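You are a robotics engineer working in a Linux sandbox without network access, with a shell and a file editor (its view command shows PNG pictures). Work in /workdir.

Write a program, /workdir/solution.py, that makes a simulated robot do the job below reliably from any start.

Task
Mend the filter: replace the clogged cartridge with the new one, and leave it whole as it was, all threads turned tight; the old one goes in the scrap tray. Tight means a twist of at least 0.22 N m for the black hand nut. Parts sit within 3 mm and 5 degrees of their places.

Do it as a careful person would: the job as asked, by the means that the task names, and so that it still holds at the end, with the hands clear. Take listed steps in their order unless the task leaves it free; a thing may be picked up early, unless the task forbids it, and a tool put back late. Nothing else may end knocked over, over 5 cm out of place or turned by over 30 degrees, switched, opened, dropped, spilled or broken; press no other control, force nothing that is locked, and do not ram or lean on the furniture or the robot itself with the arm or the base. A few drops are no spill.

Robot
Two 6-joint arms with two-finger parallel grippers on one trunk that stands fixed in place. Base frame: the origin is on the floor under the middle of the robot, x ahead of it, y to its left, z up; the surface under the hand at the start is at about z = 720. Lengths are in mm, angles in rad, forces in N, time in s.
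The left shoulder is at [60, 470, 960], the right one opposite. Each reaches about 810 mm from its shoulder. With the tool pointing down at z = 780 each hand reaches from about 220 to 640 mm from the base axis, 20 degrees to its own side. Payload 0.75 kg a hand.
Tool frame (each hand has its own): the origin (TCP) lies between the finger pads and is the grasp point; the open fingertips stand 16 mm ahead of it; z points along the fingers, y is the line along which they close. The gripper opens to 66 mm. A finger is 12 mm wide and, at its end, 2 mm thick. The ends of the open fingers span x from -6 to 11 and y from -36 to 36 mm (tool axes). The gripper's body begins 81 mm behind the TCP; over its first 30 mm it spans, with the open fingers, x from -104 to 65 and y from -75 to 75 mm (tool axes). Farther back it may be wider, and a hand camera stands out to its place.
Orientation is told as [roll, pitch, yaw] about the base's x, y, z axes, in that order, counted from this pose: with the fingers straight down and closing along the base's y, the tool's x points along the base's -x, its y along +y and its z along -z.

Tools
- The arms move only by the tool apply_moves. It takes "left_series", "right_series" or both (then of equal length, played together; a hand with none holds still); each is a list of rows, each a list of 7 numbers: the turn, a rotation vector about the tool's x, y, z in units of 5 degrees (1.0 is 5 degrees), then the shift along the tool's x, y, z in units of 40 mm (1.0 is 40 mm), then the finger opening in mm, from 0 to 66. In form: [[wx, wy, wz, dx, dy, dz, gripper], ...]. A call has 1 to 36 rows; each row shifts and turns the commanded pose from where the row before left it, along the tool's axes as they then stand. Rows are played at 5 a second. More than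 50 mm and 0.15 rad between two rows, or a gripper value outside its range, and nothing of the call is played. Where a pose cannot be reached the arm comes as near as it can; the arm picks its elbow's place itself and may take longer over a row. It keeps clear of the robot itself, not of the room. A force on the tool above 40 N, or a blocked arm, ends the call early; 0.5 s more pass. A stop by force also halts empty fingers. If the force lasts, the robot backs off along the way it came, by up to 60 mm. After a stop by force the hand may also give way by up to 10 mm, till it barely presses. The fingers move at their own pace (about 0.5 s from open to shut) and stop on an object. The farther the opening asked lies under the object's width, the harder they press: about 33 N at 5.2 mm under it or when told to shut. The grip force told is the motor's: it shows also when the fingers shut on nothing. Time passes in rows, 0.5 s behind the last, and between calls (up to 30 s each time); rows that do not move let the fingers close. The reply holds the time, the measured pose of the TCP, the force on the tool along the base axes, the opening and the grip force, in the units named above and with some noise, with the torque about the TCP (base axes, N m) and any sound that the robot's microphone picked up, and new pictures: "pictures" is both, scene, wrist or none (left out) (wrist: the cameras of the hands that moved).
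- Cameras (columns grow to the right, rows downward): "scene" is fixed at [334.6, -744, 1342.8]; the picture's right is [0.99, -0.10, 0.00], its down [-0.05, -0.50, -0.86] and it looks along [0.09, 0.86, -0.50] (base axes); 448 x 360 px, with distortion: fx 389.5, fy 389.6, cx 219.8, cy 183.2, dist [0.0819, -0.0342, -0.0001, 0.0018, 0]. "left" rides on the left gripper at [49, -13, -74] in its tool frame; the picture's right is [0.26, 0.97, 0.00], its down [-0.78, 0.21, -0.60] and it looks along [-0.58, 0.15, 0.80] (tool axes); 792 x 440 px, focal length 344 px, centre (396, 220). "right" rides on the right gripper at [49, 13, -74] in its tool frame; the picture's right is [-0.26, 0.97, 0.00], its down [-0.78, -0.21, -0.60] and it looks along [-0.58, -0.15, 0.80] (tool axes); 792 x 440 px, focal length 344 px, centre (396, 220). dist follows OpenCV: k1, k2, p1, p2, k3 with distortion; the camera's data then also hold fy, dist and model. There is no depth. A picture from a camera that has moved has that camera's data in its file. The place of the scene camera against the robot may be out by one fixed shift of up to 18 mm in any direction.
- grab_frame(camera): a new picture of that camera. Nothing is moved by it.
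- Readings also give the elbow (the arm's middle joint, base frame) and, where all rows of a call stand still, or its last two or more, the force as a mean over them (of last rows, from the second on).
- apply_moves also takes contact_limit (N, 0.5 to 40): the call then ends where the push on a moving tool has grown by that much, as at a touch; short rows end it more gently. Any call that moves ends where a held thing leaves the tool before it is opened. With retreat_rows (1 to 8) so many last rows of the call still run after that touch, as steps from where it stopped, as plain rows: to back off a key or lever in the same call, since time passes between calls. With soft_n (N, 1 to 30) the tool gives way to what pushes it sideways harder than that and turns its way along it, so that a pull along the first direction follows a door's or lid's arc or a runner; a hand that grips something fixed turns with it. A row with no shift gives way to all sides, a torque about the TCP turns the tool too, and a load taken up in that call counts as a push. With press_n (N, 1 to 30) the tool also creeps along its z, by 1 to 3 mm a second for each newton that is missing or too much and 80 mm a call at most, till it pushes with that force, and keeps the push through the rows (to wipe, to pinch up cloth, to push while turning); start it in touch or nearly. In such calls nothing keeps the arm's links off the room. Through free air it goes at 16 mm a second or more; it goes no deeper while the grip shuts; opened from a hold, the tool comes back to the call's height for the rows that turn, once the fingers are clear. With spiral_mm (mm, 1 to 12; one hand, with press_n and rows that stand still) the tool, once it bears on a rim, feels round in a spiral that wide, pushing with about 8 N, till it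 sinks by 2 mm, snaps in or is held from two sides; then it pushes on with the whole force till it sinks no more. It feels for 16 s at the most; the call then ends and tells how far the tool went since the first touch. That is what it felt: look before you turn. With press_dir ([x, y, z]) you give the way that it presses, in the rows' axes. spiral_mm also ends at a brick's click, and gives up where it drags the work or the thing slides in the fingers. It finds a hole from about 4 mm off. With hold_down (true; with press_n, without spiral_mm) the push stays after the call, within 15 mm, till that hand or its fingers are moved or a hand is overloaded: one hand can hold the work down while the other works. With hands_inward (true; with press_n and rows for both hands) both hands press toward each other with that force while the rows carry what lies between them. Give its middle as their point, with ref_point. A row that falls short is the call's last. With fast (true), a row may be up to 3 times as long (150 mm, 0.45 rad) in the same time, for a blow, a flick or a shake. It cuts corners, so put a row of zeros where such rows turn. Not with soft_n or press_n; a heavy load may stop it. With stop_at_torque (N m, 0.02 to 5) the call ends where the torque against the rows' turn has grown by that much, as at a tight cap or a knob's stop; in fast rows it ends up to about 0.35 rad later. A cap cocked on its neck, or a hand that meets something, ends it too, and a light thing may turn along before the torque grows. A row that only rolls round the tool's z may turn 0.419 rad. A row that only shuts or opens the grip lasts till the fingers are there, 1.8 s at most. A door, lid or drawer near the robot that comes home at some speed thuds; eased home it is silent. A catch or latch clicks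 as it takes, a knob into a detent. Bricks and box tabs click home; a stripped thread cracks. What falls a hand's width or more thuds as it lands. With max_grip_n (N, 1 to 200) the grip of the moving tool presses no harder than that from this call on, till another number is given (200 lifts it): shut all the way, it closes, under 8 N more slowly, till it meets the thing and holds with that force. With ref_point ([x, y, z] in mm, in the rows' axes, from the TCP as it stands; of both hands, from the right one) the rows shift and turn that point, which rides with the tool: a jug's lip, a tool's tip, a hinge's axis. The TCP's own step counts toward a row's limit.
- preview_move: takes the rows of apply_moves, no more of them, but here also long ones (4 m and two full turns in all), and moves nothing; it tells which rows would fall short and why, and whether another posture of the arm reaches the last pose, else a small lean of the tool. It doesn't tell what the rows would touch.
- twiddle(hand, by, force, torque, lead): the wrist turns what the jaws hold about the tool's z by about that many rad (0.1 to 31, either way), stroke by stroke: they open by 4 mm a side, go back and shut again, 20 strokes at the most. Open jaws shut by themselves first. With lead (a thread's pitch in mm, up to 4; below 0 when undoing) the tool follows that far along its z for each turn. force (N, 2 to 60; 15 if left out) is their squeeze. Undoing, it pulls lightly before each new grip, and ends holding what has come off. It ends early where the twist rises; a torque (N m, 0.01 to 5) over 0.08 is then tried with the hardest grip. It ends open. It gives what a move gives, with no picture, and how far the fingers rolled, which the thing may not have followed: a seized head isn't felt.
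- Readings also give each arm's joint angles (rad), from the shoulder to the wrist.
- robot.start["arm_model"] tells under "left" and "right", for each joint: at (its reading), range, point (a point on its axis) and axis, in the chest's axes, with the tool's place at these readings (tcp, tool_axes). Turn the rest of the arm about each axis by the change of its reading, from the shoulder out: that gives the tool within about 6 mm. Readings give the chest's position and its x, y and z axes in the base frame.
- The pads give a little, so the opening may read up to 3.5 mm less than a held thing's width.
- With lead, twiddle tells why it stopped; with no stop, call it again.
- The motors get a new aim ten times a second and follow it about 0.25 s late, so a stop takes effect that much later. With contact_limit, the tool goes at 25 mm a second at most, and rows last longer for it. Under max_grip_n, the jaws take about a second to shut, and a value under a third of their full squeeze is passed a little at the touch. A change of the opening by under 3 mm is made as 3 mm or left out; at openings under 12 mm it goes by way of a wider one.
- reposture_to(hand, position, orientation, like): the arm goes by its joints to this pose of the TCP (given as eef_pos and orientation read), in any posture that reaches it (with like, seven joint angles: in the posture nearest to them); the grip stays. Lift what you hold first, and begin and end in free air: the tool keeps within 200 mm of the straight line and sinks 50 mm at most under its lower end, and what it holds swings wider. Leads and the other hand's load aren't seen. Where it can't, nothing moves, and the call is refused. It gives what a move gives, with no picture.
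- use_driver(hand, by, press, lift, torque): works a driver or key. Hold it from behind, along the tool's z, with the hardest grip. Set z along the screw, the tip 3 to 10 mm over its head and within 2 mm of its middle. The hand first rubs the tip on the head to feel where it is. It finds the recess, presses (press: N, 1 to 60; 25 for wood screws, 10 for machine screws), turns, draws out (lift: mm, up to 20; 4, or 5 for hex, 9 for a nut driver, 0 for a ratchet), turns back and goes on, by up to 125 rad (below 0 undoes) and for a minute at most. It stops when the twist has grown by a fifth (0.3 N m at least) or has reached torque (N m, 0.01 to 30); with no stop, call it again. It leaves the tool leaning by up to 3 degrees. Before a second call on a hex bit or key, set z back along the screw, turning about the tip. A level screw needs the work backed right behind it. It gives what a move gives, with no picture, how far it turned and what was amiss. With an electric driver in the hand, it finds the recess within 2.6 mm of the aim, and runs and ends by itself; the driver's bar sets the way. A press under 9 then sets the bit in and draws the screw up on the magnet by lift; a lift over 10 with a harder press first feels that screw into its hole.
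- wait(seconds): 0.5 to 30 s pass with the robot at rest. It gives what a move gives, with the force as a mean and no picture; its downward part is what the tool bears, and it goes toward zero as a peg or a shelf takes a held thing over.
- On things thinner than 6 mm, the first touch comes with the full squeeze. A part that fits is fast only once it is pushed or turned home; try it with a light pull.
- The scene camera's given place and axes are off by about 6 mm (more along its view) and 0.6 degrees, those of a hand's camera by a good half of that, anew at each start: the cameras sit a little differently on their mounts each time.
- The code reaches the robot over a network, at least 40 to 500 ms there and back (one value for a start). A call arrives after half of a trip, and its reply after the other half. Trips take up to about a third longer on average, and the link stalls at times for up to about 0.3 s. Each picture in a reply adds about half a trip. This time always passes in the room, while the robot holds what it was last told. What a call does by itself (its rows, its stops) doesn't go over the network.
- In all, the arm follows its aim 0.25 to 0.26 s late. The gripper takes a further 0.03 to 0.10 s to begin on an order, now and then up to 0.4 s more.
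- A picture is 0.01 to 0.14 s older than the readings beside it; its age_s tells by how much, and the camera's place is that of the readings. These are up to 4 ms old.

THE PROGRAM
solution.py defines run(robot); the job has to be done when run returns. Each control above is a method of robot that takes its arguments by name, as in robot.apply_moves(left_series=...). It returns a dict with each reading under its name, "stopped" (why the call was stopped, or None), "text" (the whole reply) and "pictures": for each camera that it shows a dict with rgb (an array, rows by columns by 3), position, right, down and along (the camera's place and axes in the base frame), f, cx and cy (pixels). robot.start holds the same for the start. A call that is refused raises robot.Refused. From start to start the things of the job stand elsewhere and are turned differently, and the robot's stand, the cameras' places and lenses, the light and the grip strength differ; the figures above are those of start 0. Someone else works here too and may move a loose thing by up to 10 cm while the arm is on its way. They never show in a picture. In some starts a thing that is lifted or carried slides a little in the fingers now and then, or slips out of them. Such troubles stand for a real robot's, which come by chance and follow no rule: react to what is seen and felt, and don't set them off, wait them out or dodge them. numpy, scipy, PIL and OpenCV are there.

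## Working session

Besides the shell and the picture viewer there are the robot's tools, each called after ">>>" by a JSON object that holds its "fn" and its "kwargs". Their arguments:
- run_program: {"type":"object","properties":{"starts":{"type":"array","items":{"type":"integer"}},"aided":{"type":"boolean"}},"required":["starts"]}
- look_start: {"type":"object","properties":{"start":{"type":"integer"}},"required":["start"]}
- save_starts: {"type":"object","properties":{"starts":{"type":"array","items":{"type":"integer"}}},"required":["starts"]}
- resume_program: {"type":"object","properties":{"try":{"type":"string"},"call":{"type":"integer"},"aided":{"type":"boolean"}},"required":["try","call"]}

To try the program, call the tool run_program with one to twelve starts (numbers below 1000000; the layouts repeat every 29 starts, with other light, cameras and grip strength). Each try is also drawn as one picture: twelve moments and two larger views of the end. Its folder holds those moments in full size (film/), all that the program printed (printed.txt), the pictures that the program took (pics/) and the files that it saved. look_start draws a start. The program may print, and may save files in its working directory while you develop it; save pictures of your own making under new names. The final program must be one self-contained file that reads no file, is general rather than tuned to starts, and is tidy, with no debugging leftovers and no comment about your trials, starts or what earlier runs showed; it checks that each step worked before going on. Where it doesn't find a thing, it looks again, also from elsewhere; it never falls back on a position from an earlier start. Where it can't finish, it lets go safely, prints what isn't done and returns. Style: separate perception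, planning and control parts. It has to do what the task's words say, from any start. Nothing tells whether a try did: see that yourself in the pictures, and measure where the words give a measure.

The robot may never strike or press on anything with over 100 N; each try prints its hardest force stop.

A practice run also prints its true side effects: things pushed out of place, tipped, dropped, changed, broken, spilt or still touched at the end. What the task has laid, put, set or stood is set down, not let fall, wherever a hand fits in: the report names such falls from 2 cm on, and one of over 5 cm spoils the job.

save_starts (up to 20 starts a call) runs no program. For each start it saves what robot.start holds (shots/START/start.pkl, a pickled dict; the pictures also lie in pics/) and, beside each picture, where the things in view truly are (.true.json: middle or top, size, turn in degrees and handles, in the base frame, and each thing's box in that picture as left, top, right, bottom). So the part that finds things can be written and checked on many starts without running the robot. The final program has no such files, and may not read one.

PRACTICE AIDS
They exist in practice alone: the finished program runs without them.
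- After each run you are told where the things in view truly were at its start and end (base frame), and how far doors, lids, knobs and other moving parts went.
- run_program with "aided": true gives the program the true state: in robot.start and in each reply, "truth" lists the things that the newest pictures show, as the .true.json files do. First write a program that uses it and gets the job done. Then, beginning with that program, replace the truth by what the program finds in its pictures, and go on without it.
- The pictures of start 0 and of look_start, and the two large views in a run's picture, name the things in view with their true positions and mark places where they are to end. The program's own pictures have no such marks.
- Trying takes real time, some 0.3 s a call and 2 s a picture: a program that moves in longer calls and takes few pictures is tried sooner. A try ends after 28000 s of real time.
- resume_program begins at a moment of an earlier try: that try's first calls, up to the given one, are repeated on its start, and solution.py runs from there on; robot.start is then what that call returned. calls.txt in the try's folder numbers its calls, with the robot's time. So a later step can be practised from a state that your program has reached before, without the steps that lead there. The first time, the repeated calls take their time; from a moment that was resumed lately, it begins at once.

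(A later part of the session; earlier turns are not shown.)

```bash
cd /workdir && cat src/30_shapes.py
```

```text
# ======================================================================================
# Perception, part 1: the shapes and colours of the things
# ======================================================================================

# Mean and spread of ln(blue/green), ln(red/green) and ln(green), each less that of the table top.
COLOURS = {
    "wood": ((0.00, 0.00, -0.05), (0.08, 0.05, 0.35)),
    "pale": ((0.40, -0.11, 0.25), (0.14, 0.08, 0.28)),
    "dark": ((0.50, -0.14, -1.15), (0.14, 0.09, 0.45)),
    "blue": ((0.97, -0.59, -0.70), (0.16, 0.14, 0.50)),
    "red": ((0.40, 0.93, -1.10), (0.22, 0.22, 0.50)),
    "brown": ((0.15, 0.22, -0.50), (0.12, 0.09, 0.40)),
}
SIDES = np.array([[np.cos(a), np.sin(a), 0] for a in np.arange(16) * np.pi / 8] + [UP, -UP])


def rings(*profile, lobes=0.0):
    """Corners of a round piece from (radius, height) pairs; lobes makes it six-sided."""
    angle = np.arange(48) * np.pi / 24
    scale = 1 - lobes * np.cos(3 * angle) ** 2
    return np.vstack([np.c_[r * scale * np.cos(angle), r * scale * np.sin(angle), 0 * angle + z] for r, z in profile])


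def block(x_range, y_range, corner, *profile):
    """Corners of a box with round upright edges, from (inset, height) pairs."""
    angle = (np.linspace(0, 1, 8) + np.arange(4)[:, None]).ravel() * np.pi / 2
    x = np.where(np.repeat([1, 0, 0, 1], 8), x_range[1] - corner, x_range[0] + corner)
    y = np.where(np.repeat([1, 1, 0, 0], 8), y_range[1] - corner, y_range[0] + corner)
    return np.vstack([np.c_[x + (corner - inset) * np.cos(angle), y + (corner - inset) * np.sin(angle), 0 * angle + z]
                      for inset, z in profile])


class Part:
    """A convex piece of a thing. One without a colour is not looked for, but it hides and obstructs."""

    def __init__(self, points, colour=None):
        self.points, self.colour = points, colour
        self.extent = (points @ SIDES.T).max(0)
        self.skin = points[::max(1, len(points) // 32)]

    def distances(self, points):
        """How far points in the thing's frame lie outside each bounding plane."""
        return points @ SIDES.T - self.extent

    def hides(self, eye, points, margin):
        near, far = self.distances(eye) - margin, self.distances(points) - margin
        crossing = near / np.where(near == far, 1e-9, near - far)
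        enters = np.where(near > 0, np.where(far > 0, np.inf, crossing), 0).max(1)
        leaves = np.where((near <= 0) & (far > 0), crossing, 1).min(1)
        return enters <= leaves


def cartridge_parts(colour):
    return [Part(rings((21.6, 0), (21.85, 0.3), (21.85, 5.4)), "dark"), Part(rings((21.5, 5.4), (21.5, 94.6)), colour),
            Part(rings((21.85, 94.6), (21.85, 99.7), (21.6, 100)), "dark")]


# Every thing has its origin in the middle of its underside; the base has it under the rod.
SHAPES = {
    "base": [Part(block((-55, 95.4), (-50, 50), 18.7, (2.5, 0), (0, 2.3), (0, 23), (2.9, 26)), "pale"),
             Part(rings((4, 26), (4, 154))),
             Part(block((62, 78), (-8, 8), 7, (0, 26), (0, 104))),
             Part(block((66, 142), (-6, 6), 5, (0, 68), (0, 104))),
             Part(block((14, 26), (50, 68), 1, (0, 7), (0, 19)))],
    "housing": [Part(rings((29.3, 0.6), (29.3, 6.9)), "blue"), Part(rings((28.5, 8), (28.5, 109))),
                Part(rings((29.8, 110), (29.8, 116.1), (27.9, 118)), "blue")],
    "nut": [Part(rings((10.1, 0), (10.1, 13.4)), "dark"),
            Part(rings((18.7, 13.4), (18.7, 24.5), (16.7, 26), lobes=0.19), "dark")],
    "old cartridge": cartridge_parts("brown"),
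    "new cartridge": cartridge_parts("pale"),
    "tray": [Part(block((-75, 75), (-69.7, 69.7), 11.5, (2.4, 0), (0, 32.3), (1.2, 33.5)), "red")],
}

# Glossy sides can mirror the table and vanish against it; the rims of these top faces show then.
TOP_FACES = {
    "base": Part(block((-55, 95.4), (-50, 50), 18.7, (0.3, 24.2)), "pale"),
    "housing": Part(rings((29.6, 116.6)), "blue"),
    "nut": Part(rings((18.6, 24.5), lobes=0.19), "dark"),
}

# How high above the table each part's underside lies in the whole filter.
SEATS = {"old cartridge": 34.0, "new cartridge": 34.0, "housing": 26.0, "nut": 144.0}
# The angles from upright at which a part that has fallen over can come to rest.
TOPPLED = {"nut": (1.0, 1.57, np.pi), "housing": (1.57,), "old cartridge": (1.57,), "new cartridge": (1.57,)}
# What the fingers read in a grip; the base is gripped by the housing that is screwed onto it.
WIDTH = {"nut": 35.5, "housing": 58.6, "base": 58.6, "old cartridge": 43.2, "new cartridge": 43.2}
ROD_TOP, TRAY_FLOOR, THREAD_PITCH, THREAD_LENGTH = 154.0, 4.0, 1.25, 7.6

# The hand, in the tool frame. A finger's points are given outwards from the face of its pad.
FINGER_TIP = np.array([[15.2, 15.7, -18], [8.7, 0.2, 15.6], [-1.2, -0.2, 14.56], [-15.7, 3.85, -24.9]])
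FINGER_ROOT = np.array([[20, 34, -42], [20, 75, -55], [-27, 6, -55], [-20, 75, -62]])
GRIPPER_BODY = Part(block((-104, 65), (-75, 75), 20, (0, -200), (0, -81)))
CAMERA_BODY = Part(block((35, 80), (-36, 36), 5, (0, -105), (0, -62)))
CAMERA_MOUNT = {
    "left": pose([48.5, -12.8, -74.5], Rotation.from_matrix(
        [[0.2559, -0.7759, -0.5766], [0.9667, 0.2053, 0.1528], [0, -0.5965, 0.8026]]).as_matrix()),
    "right": pose([48.6, 12.7, -73.7], Rotation.from_matrix(
        [[-0.2559, -0.7759, -0.5766], [0.9667, -0.2053, -0.1528], [0, -0.5965, 0.8026]]).as_matrix()),
}


def finger_points(points, gap, side):
    return (points + [0, gap / 2, 0]) * [1, side, 1]


def hand_parts(gap):
    sections = [[(-7, 12, 0, 8, 0), (-2, 9, 0, 2, 16)], [(-16, 16, 0, 19, -25), (-7, 12, 0, 8, 0)],
                [(-25, 22, 0, 42, -81), (-16, 16, 0, 19, -25)]]
    fingers = [np.array([[x, y, z] for x0, x1, y0, y1, z in section for x in (x0, x1) for y in (y0, y1)])
               for section in sections]
    return [GRIPPER_BODY, CAMERA_BODY] + [Part(finger_points(f, gap, side)) for f in fingers for side in (1, -1)]


class Thing(Frame):
    """A rigid thing of the job. It is unknown until it has been found."""

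    def __init__(self, belief, name):
        super().__init__(belief, None, pose())
        self.name, self.parts, self.known = name, SHAPES[name], False
        self.disturbed = False  # it has been lost, and may have fallen over
        self.corners = np.vstack([part.points for part in self.parts])
        self.height, self.radius = self.corners[:, 2].max(), np.hypot(*self.corners[:, :2].T).max()

    def middle(self):
        return apply(self.pose(), UP * self.height / 2)

    def toppled(self):
        return self.parent is None and lean(self.local) > 0.4

    def resting(self, turn):
        """The pose in which the thing, so turned, rests on the level z = 0 with its middle over the origin."""
        return pose(np.r_[-turn[:2, 2] * self.height / 2, max(0.0, -(self.corners @ turn[2]).min())], turn)

    def loosen_on_table(self, shift, turn):
        """Allows for sliding and spinning on the table; a toppled thing may also have rolled and rocked."""
        self.loosen(spread((shift, shift, 0), (0, 0, turn)), self.local[:3, :3].T)
        if self.toppled():
            self.loosen(spread(0.7, (0.04, 0.04, 0.4)))

    def outline(self, view):
        """For each coloured part: points on its outline (base frame), their outward normals, and the part."""
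        frame, face = self.pose(), TOP_FACES.get(self.name)
        for part in self.parts + ([face] if face else []):
            corners = apply(frame, part.points)
            pixels, depth = view.project(corners)
            if part.colour and depth.min() > 15:
                if part is not face:
                    corners = corners[cv2.convexHull(pixels.astype(np.float32), returnPoints=False).ravel()]
                yield *view.trace(np.vstack([corners, corners[0]])), part


class Hand(Frame):
    """The tool frame, with the arm's chain of frames behind it and the camera's on it."""

    def __init__(self, belief, side):
        shoulder = Frame(belief, None, pose(SHOULDER[side]), spread(4, (0.015, 0.015, 0.001)))
        self.linkage = Linkage(belief, shoulder, np.array([0.02, 0.02, 0.02, 0.05, 0.035, 0.05]))
        super().__init__(belief, self.linkage, pose())
        self.mount = Frame(belief, self, CAMERA_MOUNT[side], spread(3, 0.005))
        self.camera = Frame(belief, self.mount, pose())
        self.name, self.gap = side, 66.0

    @property
    def parts(self):
        return hand_parts(self.gap)

    def read(self, tool_reading):
        """Takes the pose that the motors tell. What the model leaves over wanders as the arm moves."""
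        reading = backward(pose(-SHOULDER[self.name]) @ tool_reading)
        kept = np.exp(-np.linalg.norm(reading - self.linkage.reading) / 0.7)
        self.linkage.reading = reading
        self.local = blend(pose(), self.local, kept)
        self.belief.covariance[self.index] *= kept
        self.belief.covariance[:, self.index] *= kept
        self.loosen(spread(0.5, 0.0015) * np.sqrt(1 - kept ** 2))

    def pose_at(self, reading):
        return self.linkage.pose_at(reading) @ self.local

    def reading_for(self, tool):
        return self.linkage.reading_for(tool @ inverse(self.local))

    def outline(self, view):
        for side in (1, -1):
            corners = finger_points(FINGER_TIP, self.gap, side)
            yield *view.trace(apply(self.pose(), corners)), Part(corners, "shade")
```

```bash
cd /workdir && cat src/40_perception.py
```

```text
# ======================================================================================
# Perception, part 2: fitting outlines to pictures
# ======================================================================================

def sample(image, pixels):
    pixels = pixels.astype(np.float32)
    return cv2.remap(image, pixels[..., 0], pixels[..., 1], cv2.INTER_LINEAR, borderMode=cv2.BORDER_REPLICATE)


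class View:
    """A picture of a hand's camera, with a likelihood map for each colour."""

    def __init__(self, picture, hand, wood):
        self.hand, self.focal = hand, picture["f"]
        self.centre = np.array([picture["cx"], picture["cy"]]) - 0.5
        self.image = cv2.GaussianBlur(picture["rgb"].astype(np.float32), (0, 0), 0.7)
        red, green, blue = np.moveaxis(np.log(self.image + 6), 2, 0)
        tints = np.dstack([blue - green, red - green, green])
        woody = (np.abs(tints[..., 0] + 0.57) < 0.17) & (np.abs(tints[..., 1] - 0.2) < 0.13) & (green > 4.2)
        self.wood = np.median(tints[woody], axis=0) if woody.mean() > 0.08 else wood
        scores = np.array([-0.5 * (((tints - np.float32(self.wood + mean)) / np.float32(sigma)) ** 2).sum(2)
                           for mean, sigma in COLOURS.values()])
        scores = np.exp(scores - scores.max(0))
        self.maps = dict(zip(COLOURS, scores / scores.sum(0)))
        self.maps["ground"] = self.maps["wood"] + self.maps["red"]  # the table top or the tray
        self.maps["shade"] = np.clip(1.4 * (self.wood[2] - green) + 0.2, 0, 1).astype(np.float32)
        self.aim()
        self.mask_fingers()

    def aim(self):
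        self.camera = self.hand.camera.pose()

    def project(self, points):
        local = apply(inverse(self.camera), points)
        return local[..., :2] / np.maximum(local[..., 2:], 1) * self.focal + self.centre, local[..., 2]

    def mask_fingers(self):
        covered = np.zeros(self.image.shape[:2], np.uint8)
        for side in (1, -1):
            corners = finger_points(np.vstack([FINGER_TIP, FINGER_ROOT]), self.hand.gap, side)
            pixels = self.project(apply(self.hand.pose(), corners))[0]
            cv2.fillConvexPoly(covered, cv2.convexHull(np.int32(np.clip(pixels, -5000, 5000))), 1)
        self.clear = cv2.dilate(covered, np.ones((11, 11), np.uint8)) == 0

    def shows(self, pixels, past_fingers=True):
        """Which pixels lie in the picture and are not covered by the hand's own fingers."""
        size = np.array(self.clear.shape[::-1])
        inside = ((pixels > 4) & (pixels < size - 5)).all(-1)
        column, row = np.moveaxis(np.clip(pixels, 0, size - 1).astype(int), -1, 0)
        return inside & self.clear[row, column] if past_fingers else inside

    def trace(self, corners):
        """Points along a chain of corners, a few pixels apart, and the normals in the picture."""
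        pixels = self.project(corners)[0]
        steps = np.diff(pixels, axis=0)
        lengths = np.linalg.norm(steps, axis=1) + 1e-9
        ends = np.cumsum(lengths)
        along = np.arange(1, ends[-1], max(3.5, ends[-1] / 300))
        k = np.searchsorted(ends, along)
        share = 1 - (ends[k] - along) / lengths[k]
        normals = steps[k, ::-1] * [1, -1] / lengths[k, None]
        normals *= np.sign(((pixels[k] - pixels.mean(0)) * normals).sum(1))[:, None]
        return corners[k] + (corners[k + 1] - corners[k]) * share[:, None], normals

    def profiles(self, image, pixels, normals, offsets):
        line = pixels[:, None] + normals[:, None] * offsets[:, None]
        tangents = (normals[:, ::-1] * [-1, 1])[:, None]
        return sum(sample(image, line + tangents * aside) for aside in (-1.3, 0, 1.3)) / 3

    def edges(self, pixels, normals, colour, reach):
        """How far along each normal the colour ends, and how well that shows (0 to 1).

        Glare can take the colour off a surface, so close to the expected place any sharp step counts in part.
        """
        if reach > 3:
            offsets = np.arange(-reach - 2.0, reach + 2.1)
            values = self.profiles(self.maps[colour], pixels, normals, offsets)
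            slopes, offsets = values[:, :-4] - values[:, 4:], offsets[2:-2]
            found = slopes.max(1) > 0.3
        else:
            offsets = np.arange(-reach - 2.0, reach + 2.1, 0.5)
            values = self.profiles(self.image, pixels, normals, offsets)
            contrast = values[:, offsets < -1.5].mean(1) - values[:, offsets > 1.5].mean(1)
            values = (values * contrast[:, None]).sum(2)
            slopes, offsets = values[:, :-2] - values[:, 2:], offsets[1:-1]
            sides = self.profiles(self.maps[colour], pixels, normals, np.array([-5.0, -3, 3, 5]))
            strength = (contrast ** 2).sum(1)
            coloured = sides[:, :2].max(1) - sides[:, 2:].min(1) > 0.35
            sharp = (strength > 25 ** 2) & (slopes.max(1) > 0.25 * strength)
            found = np.maximum(coloured & (strength > 12 ** 2), 0.6 * sharp)
        weighted = slopes * np.exp(-0.5 * (offsets / reach) ** 2)
        best = np.clip(weighted.argmax(1), 1, len(offsets) - 2)
        before, peak, after = (slopes[np.arange(len(best)), best + k] for k in (-1, 0, 1))
        fraction = np.clip((before - after) / (2 * np.minimum(before - 2 * peak + after, -1e-6)), -1, 1)
        distances = offsets[best] + fraction * (offsets[1] - offsets[0])
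        return distances, found * (np.abs(distances) < reach)


class Fit:
    """Moves the estimate so that the outlines of some things lie on the edges in a view."""

    REACHES = (20, 14, 10, 7, 5, 4, 3, 2, 2)

    def __init__(self, view, things, others):
        self.view, self.things, self.others = view, things, others
        self.count, self.support, self.surprise = 0, 0.0, 0.0

    def arcs(self):
        """The visible stretches of outline: (thing, part, points, pixels, normals)."""
        view, result = self.view, []
        view.aim()
        solids = [(other, inverse(other.pose()), other.parts) for other in self.others if other is not view.hand]
        for thing in self.things:
            for points, normals, part in thing.outline(view):
                pixels, rim = view.project(points)[0], part in TOP_FACES.values()
                seen = view.shows(pixels, past_fingers=thing is not view.hand)
                for other, frame, solid in solids if thing is not view.hand else []:
                    eye, local = apply(frame, view.camera[:3, 3]), apply(frame, points)
                    for piece in solid:
                        if piece is not part and seen.any():
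                            # No edge shows against a piece of the same colour behind it, either.
                            depth = 2 if other is thing and piece.colour == part.colour and not rim else 1
                            ends = eye + depth * (local[seen] - eye)
                            seen[seen] = ~piece.hides(eye, ends, -0.7 if other in self.things else 1.5)
                if seen.sum() > 2:
                    result.append((thing, part, points[seen], pixels[seen], normals[seen]))
        return result

    def gradients(self, points, normals):
        """How each point's distance along its normal changes with a small motion of the thing."""
        local = apply(inverse(self.view.camera), points)
        slope = np.c_[normals, -(normals * local[:, :2]).sum(1) / local[:, 2]] * self.view.focal / local[:, 2:]
        slope = slope @ self.view.camera[:3, :3].T
        return np.c_[slope, np.cross(points, slope)]

    def jacobian(self, thing):
        return thing.jacobian() - self.view.hand.camera.jacobian()

    def uncertainty(self, arcs):
        """Three standard deviations of the outline's place, in pixels."""
        worst = 0.0
        for thing, _, points, _, normals in arcs:
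            rows = self.gradients(points[::3], normals[::3]) @ self.jacobian(thing)
            worst = max(worst, ((rows @ thing.belief.covariance) * rows).sum(1).max())
        return 3 * np.sqrt(worst)

    def contrast(self):
        """How well the outlines, as they lie now, part their colours from the surroundings."""
        offsets = np.array([-10.0, -6, -2, 2, 6, 10])
        steps = [self.view.profiles(self.view.maps[part.colour], pixels, normals, offsets) @ -np.sign(offsets)
                 for _, part, _, pixels, normals in self.arcs()]
        return sum(map(np.sum, steps)) / np.sqrt(1 + sum(map(len, steps)))

    def best_shift(self, arcs, reach):
        steps = np.arange(-reach, reach + 1.0, 2)
        shifts = np.dstack(np.meshgrid(steps, steps)).reshape(-1, 1, 2)
        score = 0
        for _, part, _, pixels, normals in arcs:
            image = self.view.maps[part.colour]
            contrast = sample(image, pixels - 3 * normals + shifts) - sample(image, pixels + 3 * normals + shifts)
            score = score + contrast.sum(1) / np.sqrt(len(pixels))
        return shifts[np.argmax(score * (1 - 0.2 * (shifts ** 2).sum((1, 2)) / reach ** 2)), 0]

    def measure(self, stage):
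        reach, shift = stage
        size = 6 * len(self.things)
        information, pull, hits = np.zeros((size, size)), np.zeros(size), []
        for thing, part, points, pixels, normals in self.arcs():
            if shift is None:
                distances, found = self.view.edges(pixels, normals, part.colour, reach)
                scale = max(0.6, reach / 4)
                weights = found ** 2 / (1 + (distances / (2 * scale if reach > 3 else scale)) ** 2) / (2 * scale) ** 2
                hit = found * (np.abs(distances) < 1.2)
                hits.append(hit[hit > 0] if part in TOP_FACES.values() else hit)  # a rim need not show
            else:
                distances, weights = normals @ shift, np.full(len(points), 0.01)
            rows = self.gradients(points, normals)
            common = rows.T @ weights / (weights.sum() + 1 / 0.35 ** 2)  # blur widens a whole outline alike
            own = slice(6 * self.things.index(thing), 6 * self.things.index(thing) + 6)
            information[own, own] += rows.T @ (rows * weights[:, None]) - np.outer(common, rows.T @ weights)
            pull[own] += rows.T @ (weights * distances) - common * (weights @ distances)
        self.count = sum(map(len, hits))
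        self.support = sum(map(np.sum, hits)) / max(self.count, 1)
        return np.vstack([self.jacobian(thing) for thing in self.things]), information, pull

    def run(self, least_support=0.5, reach=None):
        """True if the things show where they are believed to be; None if too little of them can show."""
        belief, hand = self.view.hand.belief, self.view.hand
        saved = belief.save()
        hand.camera.reset(hand.mount, pose(), spread(0.15, 0.0012))
        arcs = self.arcs()
        if sum(len(arc[2]) for arc in arcs) < 20:
            return None
        reach = reach or np.clip(self.uncertainty(arcs), 4, 50)
        stages = [(r, None) for r in self.REACHES if r <= reach]
        if reach > 8:
            stages = [(reach, self.best_shift(arcs, reach))] + stages
        self.surprise = belief.update(self.measure, stages)
        if self.count >= 20 and self.support >= least_support and self.surprise < 6:
            return True
        belief.restore(saved)
        self.view.aim()
        return False


def stances(thing):
    """The poses in which a thing may rest on the table, over the origin."""
    count, span = {"base": (24, 2 * np.pi), "tray": (10, np.pi), "nut": (3, np.pi / 3)}.get(thing.name, (1, 0))
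    turns = [rot(UP * span * k / count) for k in range(count)]
    for angle in TOPPLED[thing.name] if thing.disturbed else ():
        turns += [rot(UP * k * np.pi / 12) @ rot([0, angle, 0]) @ rot(UP * k * np.pi / 9 * np.sin(angle))
                  for k in range(4 if angle == np.pi else 24)]
    return [raised(thing.resting(turn), TABLE) for turn in turns]


def flipped(thing, former):
    """The plate and a lying housing have the same outline after half a turn; being moved turns neither so far."""
    axis = {"base": 0, "housing": 2}.get(thing.name)
    return axis is not None and former[:3, 3].any() and former[:3, axis] @ thing.pose()[:3, axis] < -0.3


def colour_patches(group, stance):
    """Points at which a colour should show if the first thing has a pose: in the parts, and round the foot."""
    root, patches = group[0], []
    for thing in group:
        for part in thing.parts[::-1]:  # the top shows best, so it is tried first
            if part.colour:
                middle, picked = part.points.mean(0), part.points[np.arange(16) * 37 % len(part.points)]
                inner = middle + (picked - middle) * np.tile([[0.6], [0.85]], (8, 1))
                patches.append((apply(stance @ inverse(root.pose()) @ thing.pose(), inner), part.colour))
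    foot = apply(stance, np.vstack([part.points for part in root.parts if part.colour]))
    apron = (foot[(foot @ SIDES[:16].T).argmax(0)] + 12 * SIDES[:16]) * [1, 1, 0] + UP * TABLE
    return patches + [(apron, "ground" if root.disturbed else "wood")]


def candidates(view, group, near, radius, count=4):
    """The poses on the table at which the picture best has the colours of a thing and what it carries."""
    steps = np.arange(-radius, radius + 1, 7.0)
    grid = np.stack(np.meshgrid(near[0] + steps, near[1] + steps, [0.0]), -1).reshape(-1, 3)
    grid = grid[(grid[:, 0] > 200) & view.shows(view.project(grid + UP * (TABLE + 20))[0])]
    turns = stances(group[0])
    scores = np.zeros((len(turns), len(grid)))
    for score, turn in zip(scores, turns):
        alive = np.arange(len(grid))
        for points, colour in colour_patches(group, turn):
            if len(alive):
                pixels = view.project(grid[alive, None] + points)[0]
                seen = view.shows(pixels)
                match = (sample(view.maps[colour], pixels) * seen).sum(1) / np.maximum(seen.sum(1), 1)
                score[alive] += seen.mean(1) * np.log((0.1 + match) / 0.4)
                alive = alive[score[alive] > -1.0]
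    result = []
    for _ in range(count if scores.size else 0):
        around = np.linalg.norm(grid - grid[scores.max(0).argmax()], axis=1) < 25
        nearby = scores[:, around]
        # Colours hardly tell how a small thing lies, so for one that may have toppled every stance gets its try.
        for k in np.argsort(-nearby.max(1))[:None if group[0].disturbed else 1]:
            if nearby[k].max() > 0.6:
                result.append(pose(grid[around][nearby[k].argmax()]) @ turns[k])
        scores[:, around] = 0
    return result


class Scene:
    """What is known of the things and the hands, kept up to date from pictures."""

    def __init__(self):
        self.belief = Belief()
        self.hands = {side: Hand(self.belief, side) for side in HANDS}
        self.things = {name: Thing(self.belief, name) for name in SHAPES}
        self.wood = {side: np.array([-0.54, 0.2, 4.95]) for side in HANDS}
        self.cells = np.stack(np.meshgrid(np.arange(180, 760, 10.0), np.arange(-600, 600, 10.0), [TABLE]), -1)[:, :, 0]
        self.bare = np.zeros(self.cells.shape[:2], bool)
        base = self.things["base"]
        for name, height in SEATS.items():
            if name != "new cartridge":
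                self.things[name].reset(base, pose(UP * height), spread((0.5, 0.5, 0.2), (0.002, 0.002, 0.05)))

    def solids(self):
        return [thing for thing in self.things.values() if thing.known] + list(self.hands.values())

    def group(self, thing):
        """A thing together with what it carries."""
        return [thing] + [other for other in self.things.values() if other.parent is thing]

    def root(self, thing):
        """What a thing stands on or in; the thing itself if that is the table."""
        return thing.parent if isinstance(thing.parent, Thing) else thing

    def load(self, hand):
        return next((thing for thing in self.things.values() if thing.parent is hand), None)

    def forget(self, thing):
        """Keeps of a thing's place only that it is likely to be on the table nearby."""
        thing.reset(None, pose(np.r_[thing.middle()[:2], TABLE], righted(thing.pose())))
        thing.disturbed = thing.name in TOPPLED
        for member in self.group(thing):
            member.known = False

    def view(self, side, picture):
        hand = self.hands[side]
        axes = Rotation.from_matrix(np.array([picture["right"], picture["down"], picture["along"]]).T)
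        hand.read(pose(picture["position"], axes.as_matrix()) @ inverse(CAMERA_MOUNT[side]))
        hand.camera.reset(hand.mount, pose())
        view = View(picture, hand, self.wood[side])
        self.wood[side] = view.wood
        return view

    def fit_fingers(self, view):
        """How the camera sits on its hand, by the open fingers' outline: (support, belief); nothing is changed.

        A lit pad has an inner edge that looks much like the outline, so the fit is begun from many sides.
        """
        saved = self.belief.save()
        best = (0.0, saved)
        for shift in product((-5, 0, 5), repeat=3):
            view.hand.mount.correct(np.r_[shift, 0, 0, 0])
            fit = Fit(view, [view.hand], [])
            if fit.run(reach=10) and fit.support > best[0]:
                best = (fit.support, self.belief.save())
            self.belief.restore(saved)
        return best

    def best_turn(self, view, thing):
        """A thing's pose, turned about its own axis to where its outline best follows its colour."""
        start, scores = thing.local, []
        turned = [start @ pose(turn=UP * angle) for angle in np.arange(36) * np.pi / 18]
        for thing.local in turned:
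            scores.append(Fit(view, [thing], self.solids()).contrast())
        thing.local = start
        return turned[np.argmax(scores)]

    def search(self, view, thing, near=(500, -50), radius=520, least_support=0.6):
        """Looks for a thing that stands somewhere on the table."""
        group, saved, former = self.group(thing), self.belief.save(), thing.pose()
        known, best = thing.known, (0.0, saved)
        for member in group:
            member.known = True
        for guess in candidates(view, group, near, radius):
            for _ in range(2):
                thing.reset(None, guess)
                thing.loosen_on_table(40, 0.3)
                fit = Fit(view, group, self.solids())
                found, score = fit.run(least_support=0.3, reach=20), fit.support ** 2 * np.sqrt(fit.count)
                if found and fit.support >= least_support and score > best[0] and not flipped(thing, former):
                    best = (score, self.belief.save())
                guess = self.best_turn(view, thing) if found and thing.name == "base" else None
                self.belief.restore(saved)
                view.aim()
                if guess is None:
                    break
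        self.belief.restore(best[1])
        view.aim()
        for member in group:
            member.known = known or best[0] > 0
        return bool(best[0] > 0)

    def search_rod(self, view, thing):
        """Looks whether a part that was lost over the rod has slid down it."""
        base, saved = self.things["base"], self.belief.save()
        local = inverse(base.pose()) @ thing.pose()
        if thing.name in SEATS and base.known and np.hypot(*local[:2, 3]) < 40:
            thing.reset(base, pose(UP * (SEATS[thing.name] + 3), local[:3, :3]), spread((1, 1, 5), (0.01, 0.01, 0.3)))
            thing.known = bool(Fit(view, [thing], self.solids()).run(least_support=0.62))
            if not thing.known:
                self.belief.restore(saved)
        return thing.known

    def tell_ends(self, view, housing):
        """Makes sure which way round the housing lies: the table shows through its foot, but not through its top."""
        frame, evidence = housing.pose(), 0.0
        for height, sign in ((3.5, -1), (114, 1)):
            points = apply(frame, rings((11, height)))
            pixels, sight = view.project(points)[0], points.mean(0) - view.camera[:3, 3]
            if view.shows(pixels).all() and abs(sight @ frame[:3, 2]) > 0.42 * np.linalg.norm(sight):
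                evidence += sign * (sample(view.maps["blue"] + view.maps["dark"], pixels[None]).mean() - 0.5)
        if evidence < -0.2:
            housing.reset(None, frame @ pose(UP * housing.height, (np.pi, 0, 0)))
            housing.loosen_on_table(3, 0.05)

    def restarts(self, view, thing, count):
        """Poses from which to fit a thing anew: it may have slid in the fingers, or slid or spun on the table."""
        yield thing.local
        if thing.parent:
            yield from [thing.local @ pose(UP * -slid) for slid in (9, 18, 27, 36) if slid < thing.height]
        elif thing.name == "base" and count > 120:
            yield self.best_turn(view, thing)

    def check(self, view, thing):
        """Fits a thing where it is believed to be or, if it fits better there, to where it has slid, spun or gone."""
        group, before = self.group(thing), self.belief.save()
        fit = Fit(view, group, self.solids())
        found = fit.run(least_support=0.4)
        if found is None or found and fit.support > 0.7:
            return found
        best, least = self.belief.save(), max(0.58 + 7 / max(fit.count, 20), found * fit.support + 0.12)
        self.belief.restore(before)
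        for thing.local in self.restarts(view, thing, fit.count):
            if thing.parent:
                thing.loosen(spread(4, 0.08))
            else:
                thing.loosen_on_table(10, 0.1)
            again = Fit(view, group, self.solids())
            if again.run(least_support=least):
                found, best, least = True, self.belief.save(), again.support
            self.belief.restore(before)
            if least > 0.8 and found:
                break
        self.belief.restore(best)
        view.aim()
        if thing.parent is None and thing.disturbed:
            return self.search(view, thing, thing.middle(), 130, least) or found
        return found or (thing.parent is None and fit.support < 0.3 and self.search(view, thing, thing.middle(), 130))

    def observe(self, view):
        """Checks every known thing against a view. Returns those that showed."""
        seen = []
        for thing in self.things.values():
            if thing.known and not isinstance(thing.parent, Thing) and self.check(view, thing):
                seen += self.group(thing)
        if seen:
            pixels = view.project(self.cells)[0]
            self.bare |= view.shows(pixels) & (sample(view.maps["wood"], pixels) > 0.7)
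        return seen
```

```bash
cd /workdir && cat src/50_control.py
```

```text
# ======================================================================================
# Control: soft joints with friction, driven to true poses
# ======================================================================================

def line(start, end, step=25.0, turn=0.12):
    """Poses along a straight way, without its start."""
    change = difference(start, end)
    count = int(max(np.linalg.norm(change[:3]) / step, np.linalg.norm(change[3:]) / turn)) + 1
    return [blend(start, end, (k + 1) / count) for k in range(count)]


def row_poses(start, end):
    """A step, cut into as many rows as the robot needs for it."""
    only_rolls = np.abs(difference(start, end)[:5]).max() < 1e-6
    return line(start, end, 42, 0.415 if only_rolls else 0.148)


class Arm:
    """Sends one arm its rows. The command leads the wanted angles by the joints' sag and friction."""

    SCATTER = np.array([1.0, 2.5, 3.0, 1.2, 3.0, 2.0]) / 1000  # of where a joint comes to rest
    EASING = np.array([0.5, 3.0, 2.5, 0.5, 2.0, 0.0]) / 1000  # so much less friction shows in a short move
    SAG = np.array([0, 38, 0, 0, 60, 0]) / 1e6  # rad for each mm of lever, under the arm's own weight
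    GIVE = np.array([0, 3.1, 2.5, 0, 13, 0]) / 1e6  # the same, for each newton at the tool

    def __init__(self, rig, side):
        self.rig, self.side, self.hand = rig, side, rig.scene.hands[side]
        self.friction = np.array([2.5, 14.0, 6.0, 2.8, 3.8, 2.2]) / 1000
        self.bias = np.zeros(6)
        self.doubt = np.tile(np.diag([1.0, 0.4]), (6, 1, 1))  # of each joint's bias and friction, in scatters
        self.opening = 66.0
        self.command, self.command_known = None, False

    def value(self, name):
        return self.rig.reply[f"{self.side}_{name}"]

    def joints(self):
        return self.hand.linkage.reading

    def tool_reading(self):
        turn = Rotation.from_euler("xyz", self.value("orientation")).as_matrix() @ FINGERS_DOWN
        return pose(self.value("eef_pos"), turn)

    def commanded(self, joints, lead=0.0, push=0.0):
        """The pose to command for the joints to rest at these angles, bearing down with a push."""
        tool, screws = forward(joints)
        levers = -(screws[2] + np.cross(screws[3:].T, apply(tool, UP * -110))[:, 2])
        sag = levers * (self.SAG - push * self.GIVE) + [0, 0, 0.009, 0, 0, 0] + self.bias
        return pose(SHOULDER[self.side]) @ forward(joints - sag + lead)[0]

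    def synchronise(self):
        """Rows count from the commanded pose, which is not told: set it to a known one, without moving."""
        command = self.commanded(self.joints())
        orientation = Rotation.from_matrix(command[:3, :3] @ FINGERS_DOWN).as_euler("xyz")
        try:
            self.rig.call("reposture_to", hand=self.side, position=command[:3, 3].tolist(),
                          orientation=orientation.tolist(), like=list(self.value("joint angles")))
            self.command_known = True
        except self.rig.robot.Refused:
            self.command_known = False
        if self.command_known or self.command is None:
            self.command = command

    def play(self, commands, **options):
        """Plays commanded poses as rows. Returns why the robot stopped early, or None."""
        steps = [step for start, end in zip([self.command] + commands, commands) for step in row_poses(start, end)]
        for first in range(0, len(steps), 36):
            chunk = steps[first:first + 36]
            changes = [difference(start, end) for start, end in zip([self.command] + chunk, chunk)]
            rows = [np.r_[change[3:] / np.radians(5), change[:3] / 40, self.opening].round(6).tolist()
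                    for change in changes]
            stopped = self.rig.call("apply_moves", **{self.side + "_series": rows}, **options)["stopped"]
            self.command = self.commanded(self.joints()) if stopped else chunk[-1]
            self.command_known &= not stopped
            self.rig.check_loads()
            if stopped and "torque" not in stopped:
                raise Trouble(f"the {self.side} arm was stopped: {stopped}")
            if stopped:
                return stopped
        return None

    def drive(self, waypoints, free=True, push=0.0, strained=False, **options):
        """Takes the joints through sets of angles, one in each row; then takes their strain off, unless it is to stay.

        A move through free air teaches the arm's model.
        """
        start = joints = self.joints()
        strain, commands = np.zeros(6), []
        for wanted in [start] * (2 if push else 0) + waypoints:
            strain = np.clip(strain + (wanted - joints) / 0.0012, -1, 1)
            joints, way = wanted, np.trunc(strain)
            way[1] = way[1] or np.sign(push)
            friction = np.maximum(self.friction - self.EASING * np.exp(-np.abs(joints - start) / 0.015), 0)
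            commands.append(self.commanded(joints, way * friction, push))
        stopped = self.play(commands + commands[-1:] * 2 + ([] if strained else [self.commanded(joints)]), **options)
        if free and not stopped:
            self.learn(self.joints() - joints, way)
        return stopped

    def learn(self, missed, way):
        """Recursive least squares for the bias and the friction of each joint that has just moved."""
        self.command_known &= bool((np.abs(missed) < 6 * self.SCATTER).all())
        missed = np.clip(missed, -3 * self.SCATTER, 3 * self.SCATTER)
        for joint in np.flatnonzero(way):
            row, doubt = np.array([1.0, -way[joint]]), self.doubt[joint] + np.diag([0.025, 0.001])
            gain = doubt @ row / (1 + row @ doubt @ row)
            self.doubt[joint] = doubt - np.outer(gain, row @ doubt)
            self.bias[joint] += gain[0] * missed[joint]
            self.friction[joint] = max(self.friction[joint] + gain[1] * missed[joint], 0.001)

    def follow(self, path, **options):
        """Moves the true tool through the poses."""
        if not reachable(self.hand, *path, slack=0.08):
            raise Trouble(f"a pose is out of the {self.side} arm's reach")
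        return self.drive([self.hand.reading_for(tool) for tool in path], **options)

    def move(self, tool, step=25.0, **options):
        return self.follow(line(self.hand.pose(), tool, step), **options)

    def roll(self, angle, pace=0.41, **options):
        """Turns the last joint alone, by about so much in each row. A stop on torque needs such plain rows."""
        angles = np.linspace(0, angle, int(abs(angle) / pace) + 2)[1:]
        return self.play([self.command @ pose(turn=UP * part) for part in angles], **options)

    def error(self, tool, point=(0, 0, 0)):
        """How far a point of the tool is from where it would be at the given pose."""
        return apply(self.hand.pose(), point) - apply(tool, point)

    def settle(self, tool, sideways=1.2, upright=2.5, point=(0, 0, 0), tries=5):
        """Nudges a point of the tool to within tolerance, with as few joints as will do. Returns whether it is."""
        scale = np.array([sideways, sideways, upright, 0.015, 0.015, 0.04])
        for attempt in range(tries + 1):
            now = self.hand.pose()
            miss = np.r_[-self.error(tool, point), rotvec(tool[:3, :3] @ now[:3, :3].T)] / scale
            settled = np.hypot(*miss[:2]) < 1 and np.abs(miss).max() < 1
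            if settled or attempt == tries:
                return settled
            motions = adjoint(pose(-apply(now, point))) @ self.hand.linkage.motions() / scale[:, None]
            for joints in ([0], [0, 4], [0, 1, 4], [0, 1, 2, 3, 4, 5]):
                step = np.eye(6)[:, joints] @ np.linalg.lstsq(motions[:, joints], miss, rcond=None)[0]
                if (np.abs(motions @ step - miss) < [0.4, 0.4, 0.8, 0.8, 0.8, 0.8]).all():
                    break
            self.drive([self.joints() + step])

    def press(self, force):
        """Bears straight down for a moment. Returns how far the tool has sunk."""
        before = self.hand.position()[2]
        self.drive([self.joints()], free=False, push=force)
        return before - self.hand.position()[2]

    def bear_down(self, force):
        """Bears straight down until the arm is relaxed or moved."""
        self.drive([self.joints()], free=False, push=force, strained=True)

    def lower(self, tool, due, step=4.5):
        """Goes down to a pose in short steps. Returns whether something has stopped the tool above it.

        The stop is due at some height over the pose. An earlier one may be mere friction, so it is pushed harder.
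        """
        for _ in range(40):
            height = self.error(tool)[2]
            if height < 3:
                return False
            self.follow([raised(tool, height - step)], free=False)
            if height - self.error(tool)[2] < 0.5 * step and self.press(8) < 3:
                if self.error(tool)[2] < due + 2 or self.press(16) < 2.5:
                    break
        return True

    def relax(self):
        self.play([self.commanded(self.joints())])

    def twist(self):
        """The torque against the tool's rolling about its own axis, as the motors tell it."""
        return -self.tool_reading()[:3, 2] @ self.value("wrist_torque")

    def fingers(self, opening):
        self.opening = float(opening)
        self.play([self.command] * 2)
        return self.hand.gap


class Rig:
    """The robot: passes calls on and feeds their readings and pictures to the scene."""

    def __init__(self, robot):
        self.robot, self.scene, self.reply = robot, Scene(), robot.start
        self.arms = {side: Arm(self, side) for side in HANDS}
        self.take(robot.start)

    def take(self, reply):
        self.reply = reply
        for arm in self.arms.values():
            arm.hand.read(arm.tool_reading())
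            arm.hand.gap = float(arm.value("finger_gap"))

    def call(self, name, **arguments):
        self.take(getattr(self.robot, name)(**arguments))
        return self.reply

    def check_loads(self):
        for arm in self.arms.values():
            load = self.scene.load(arm.hand)
            if load and arm.hand.gap < WIDTH[load.name] - 12:
                self.scene.forget(load)
                raise Lost(load, "has slipped out of the fingers")

    def view(self, arm):
        return self.scene.view(arm.side, self.robot.grab_frame(camera=arm.side)["pictures"][arm.side])
```

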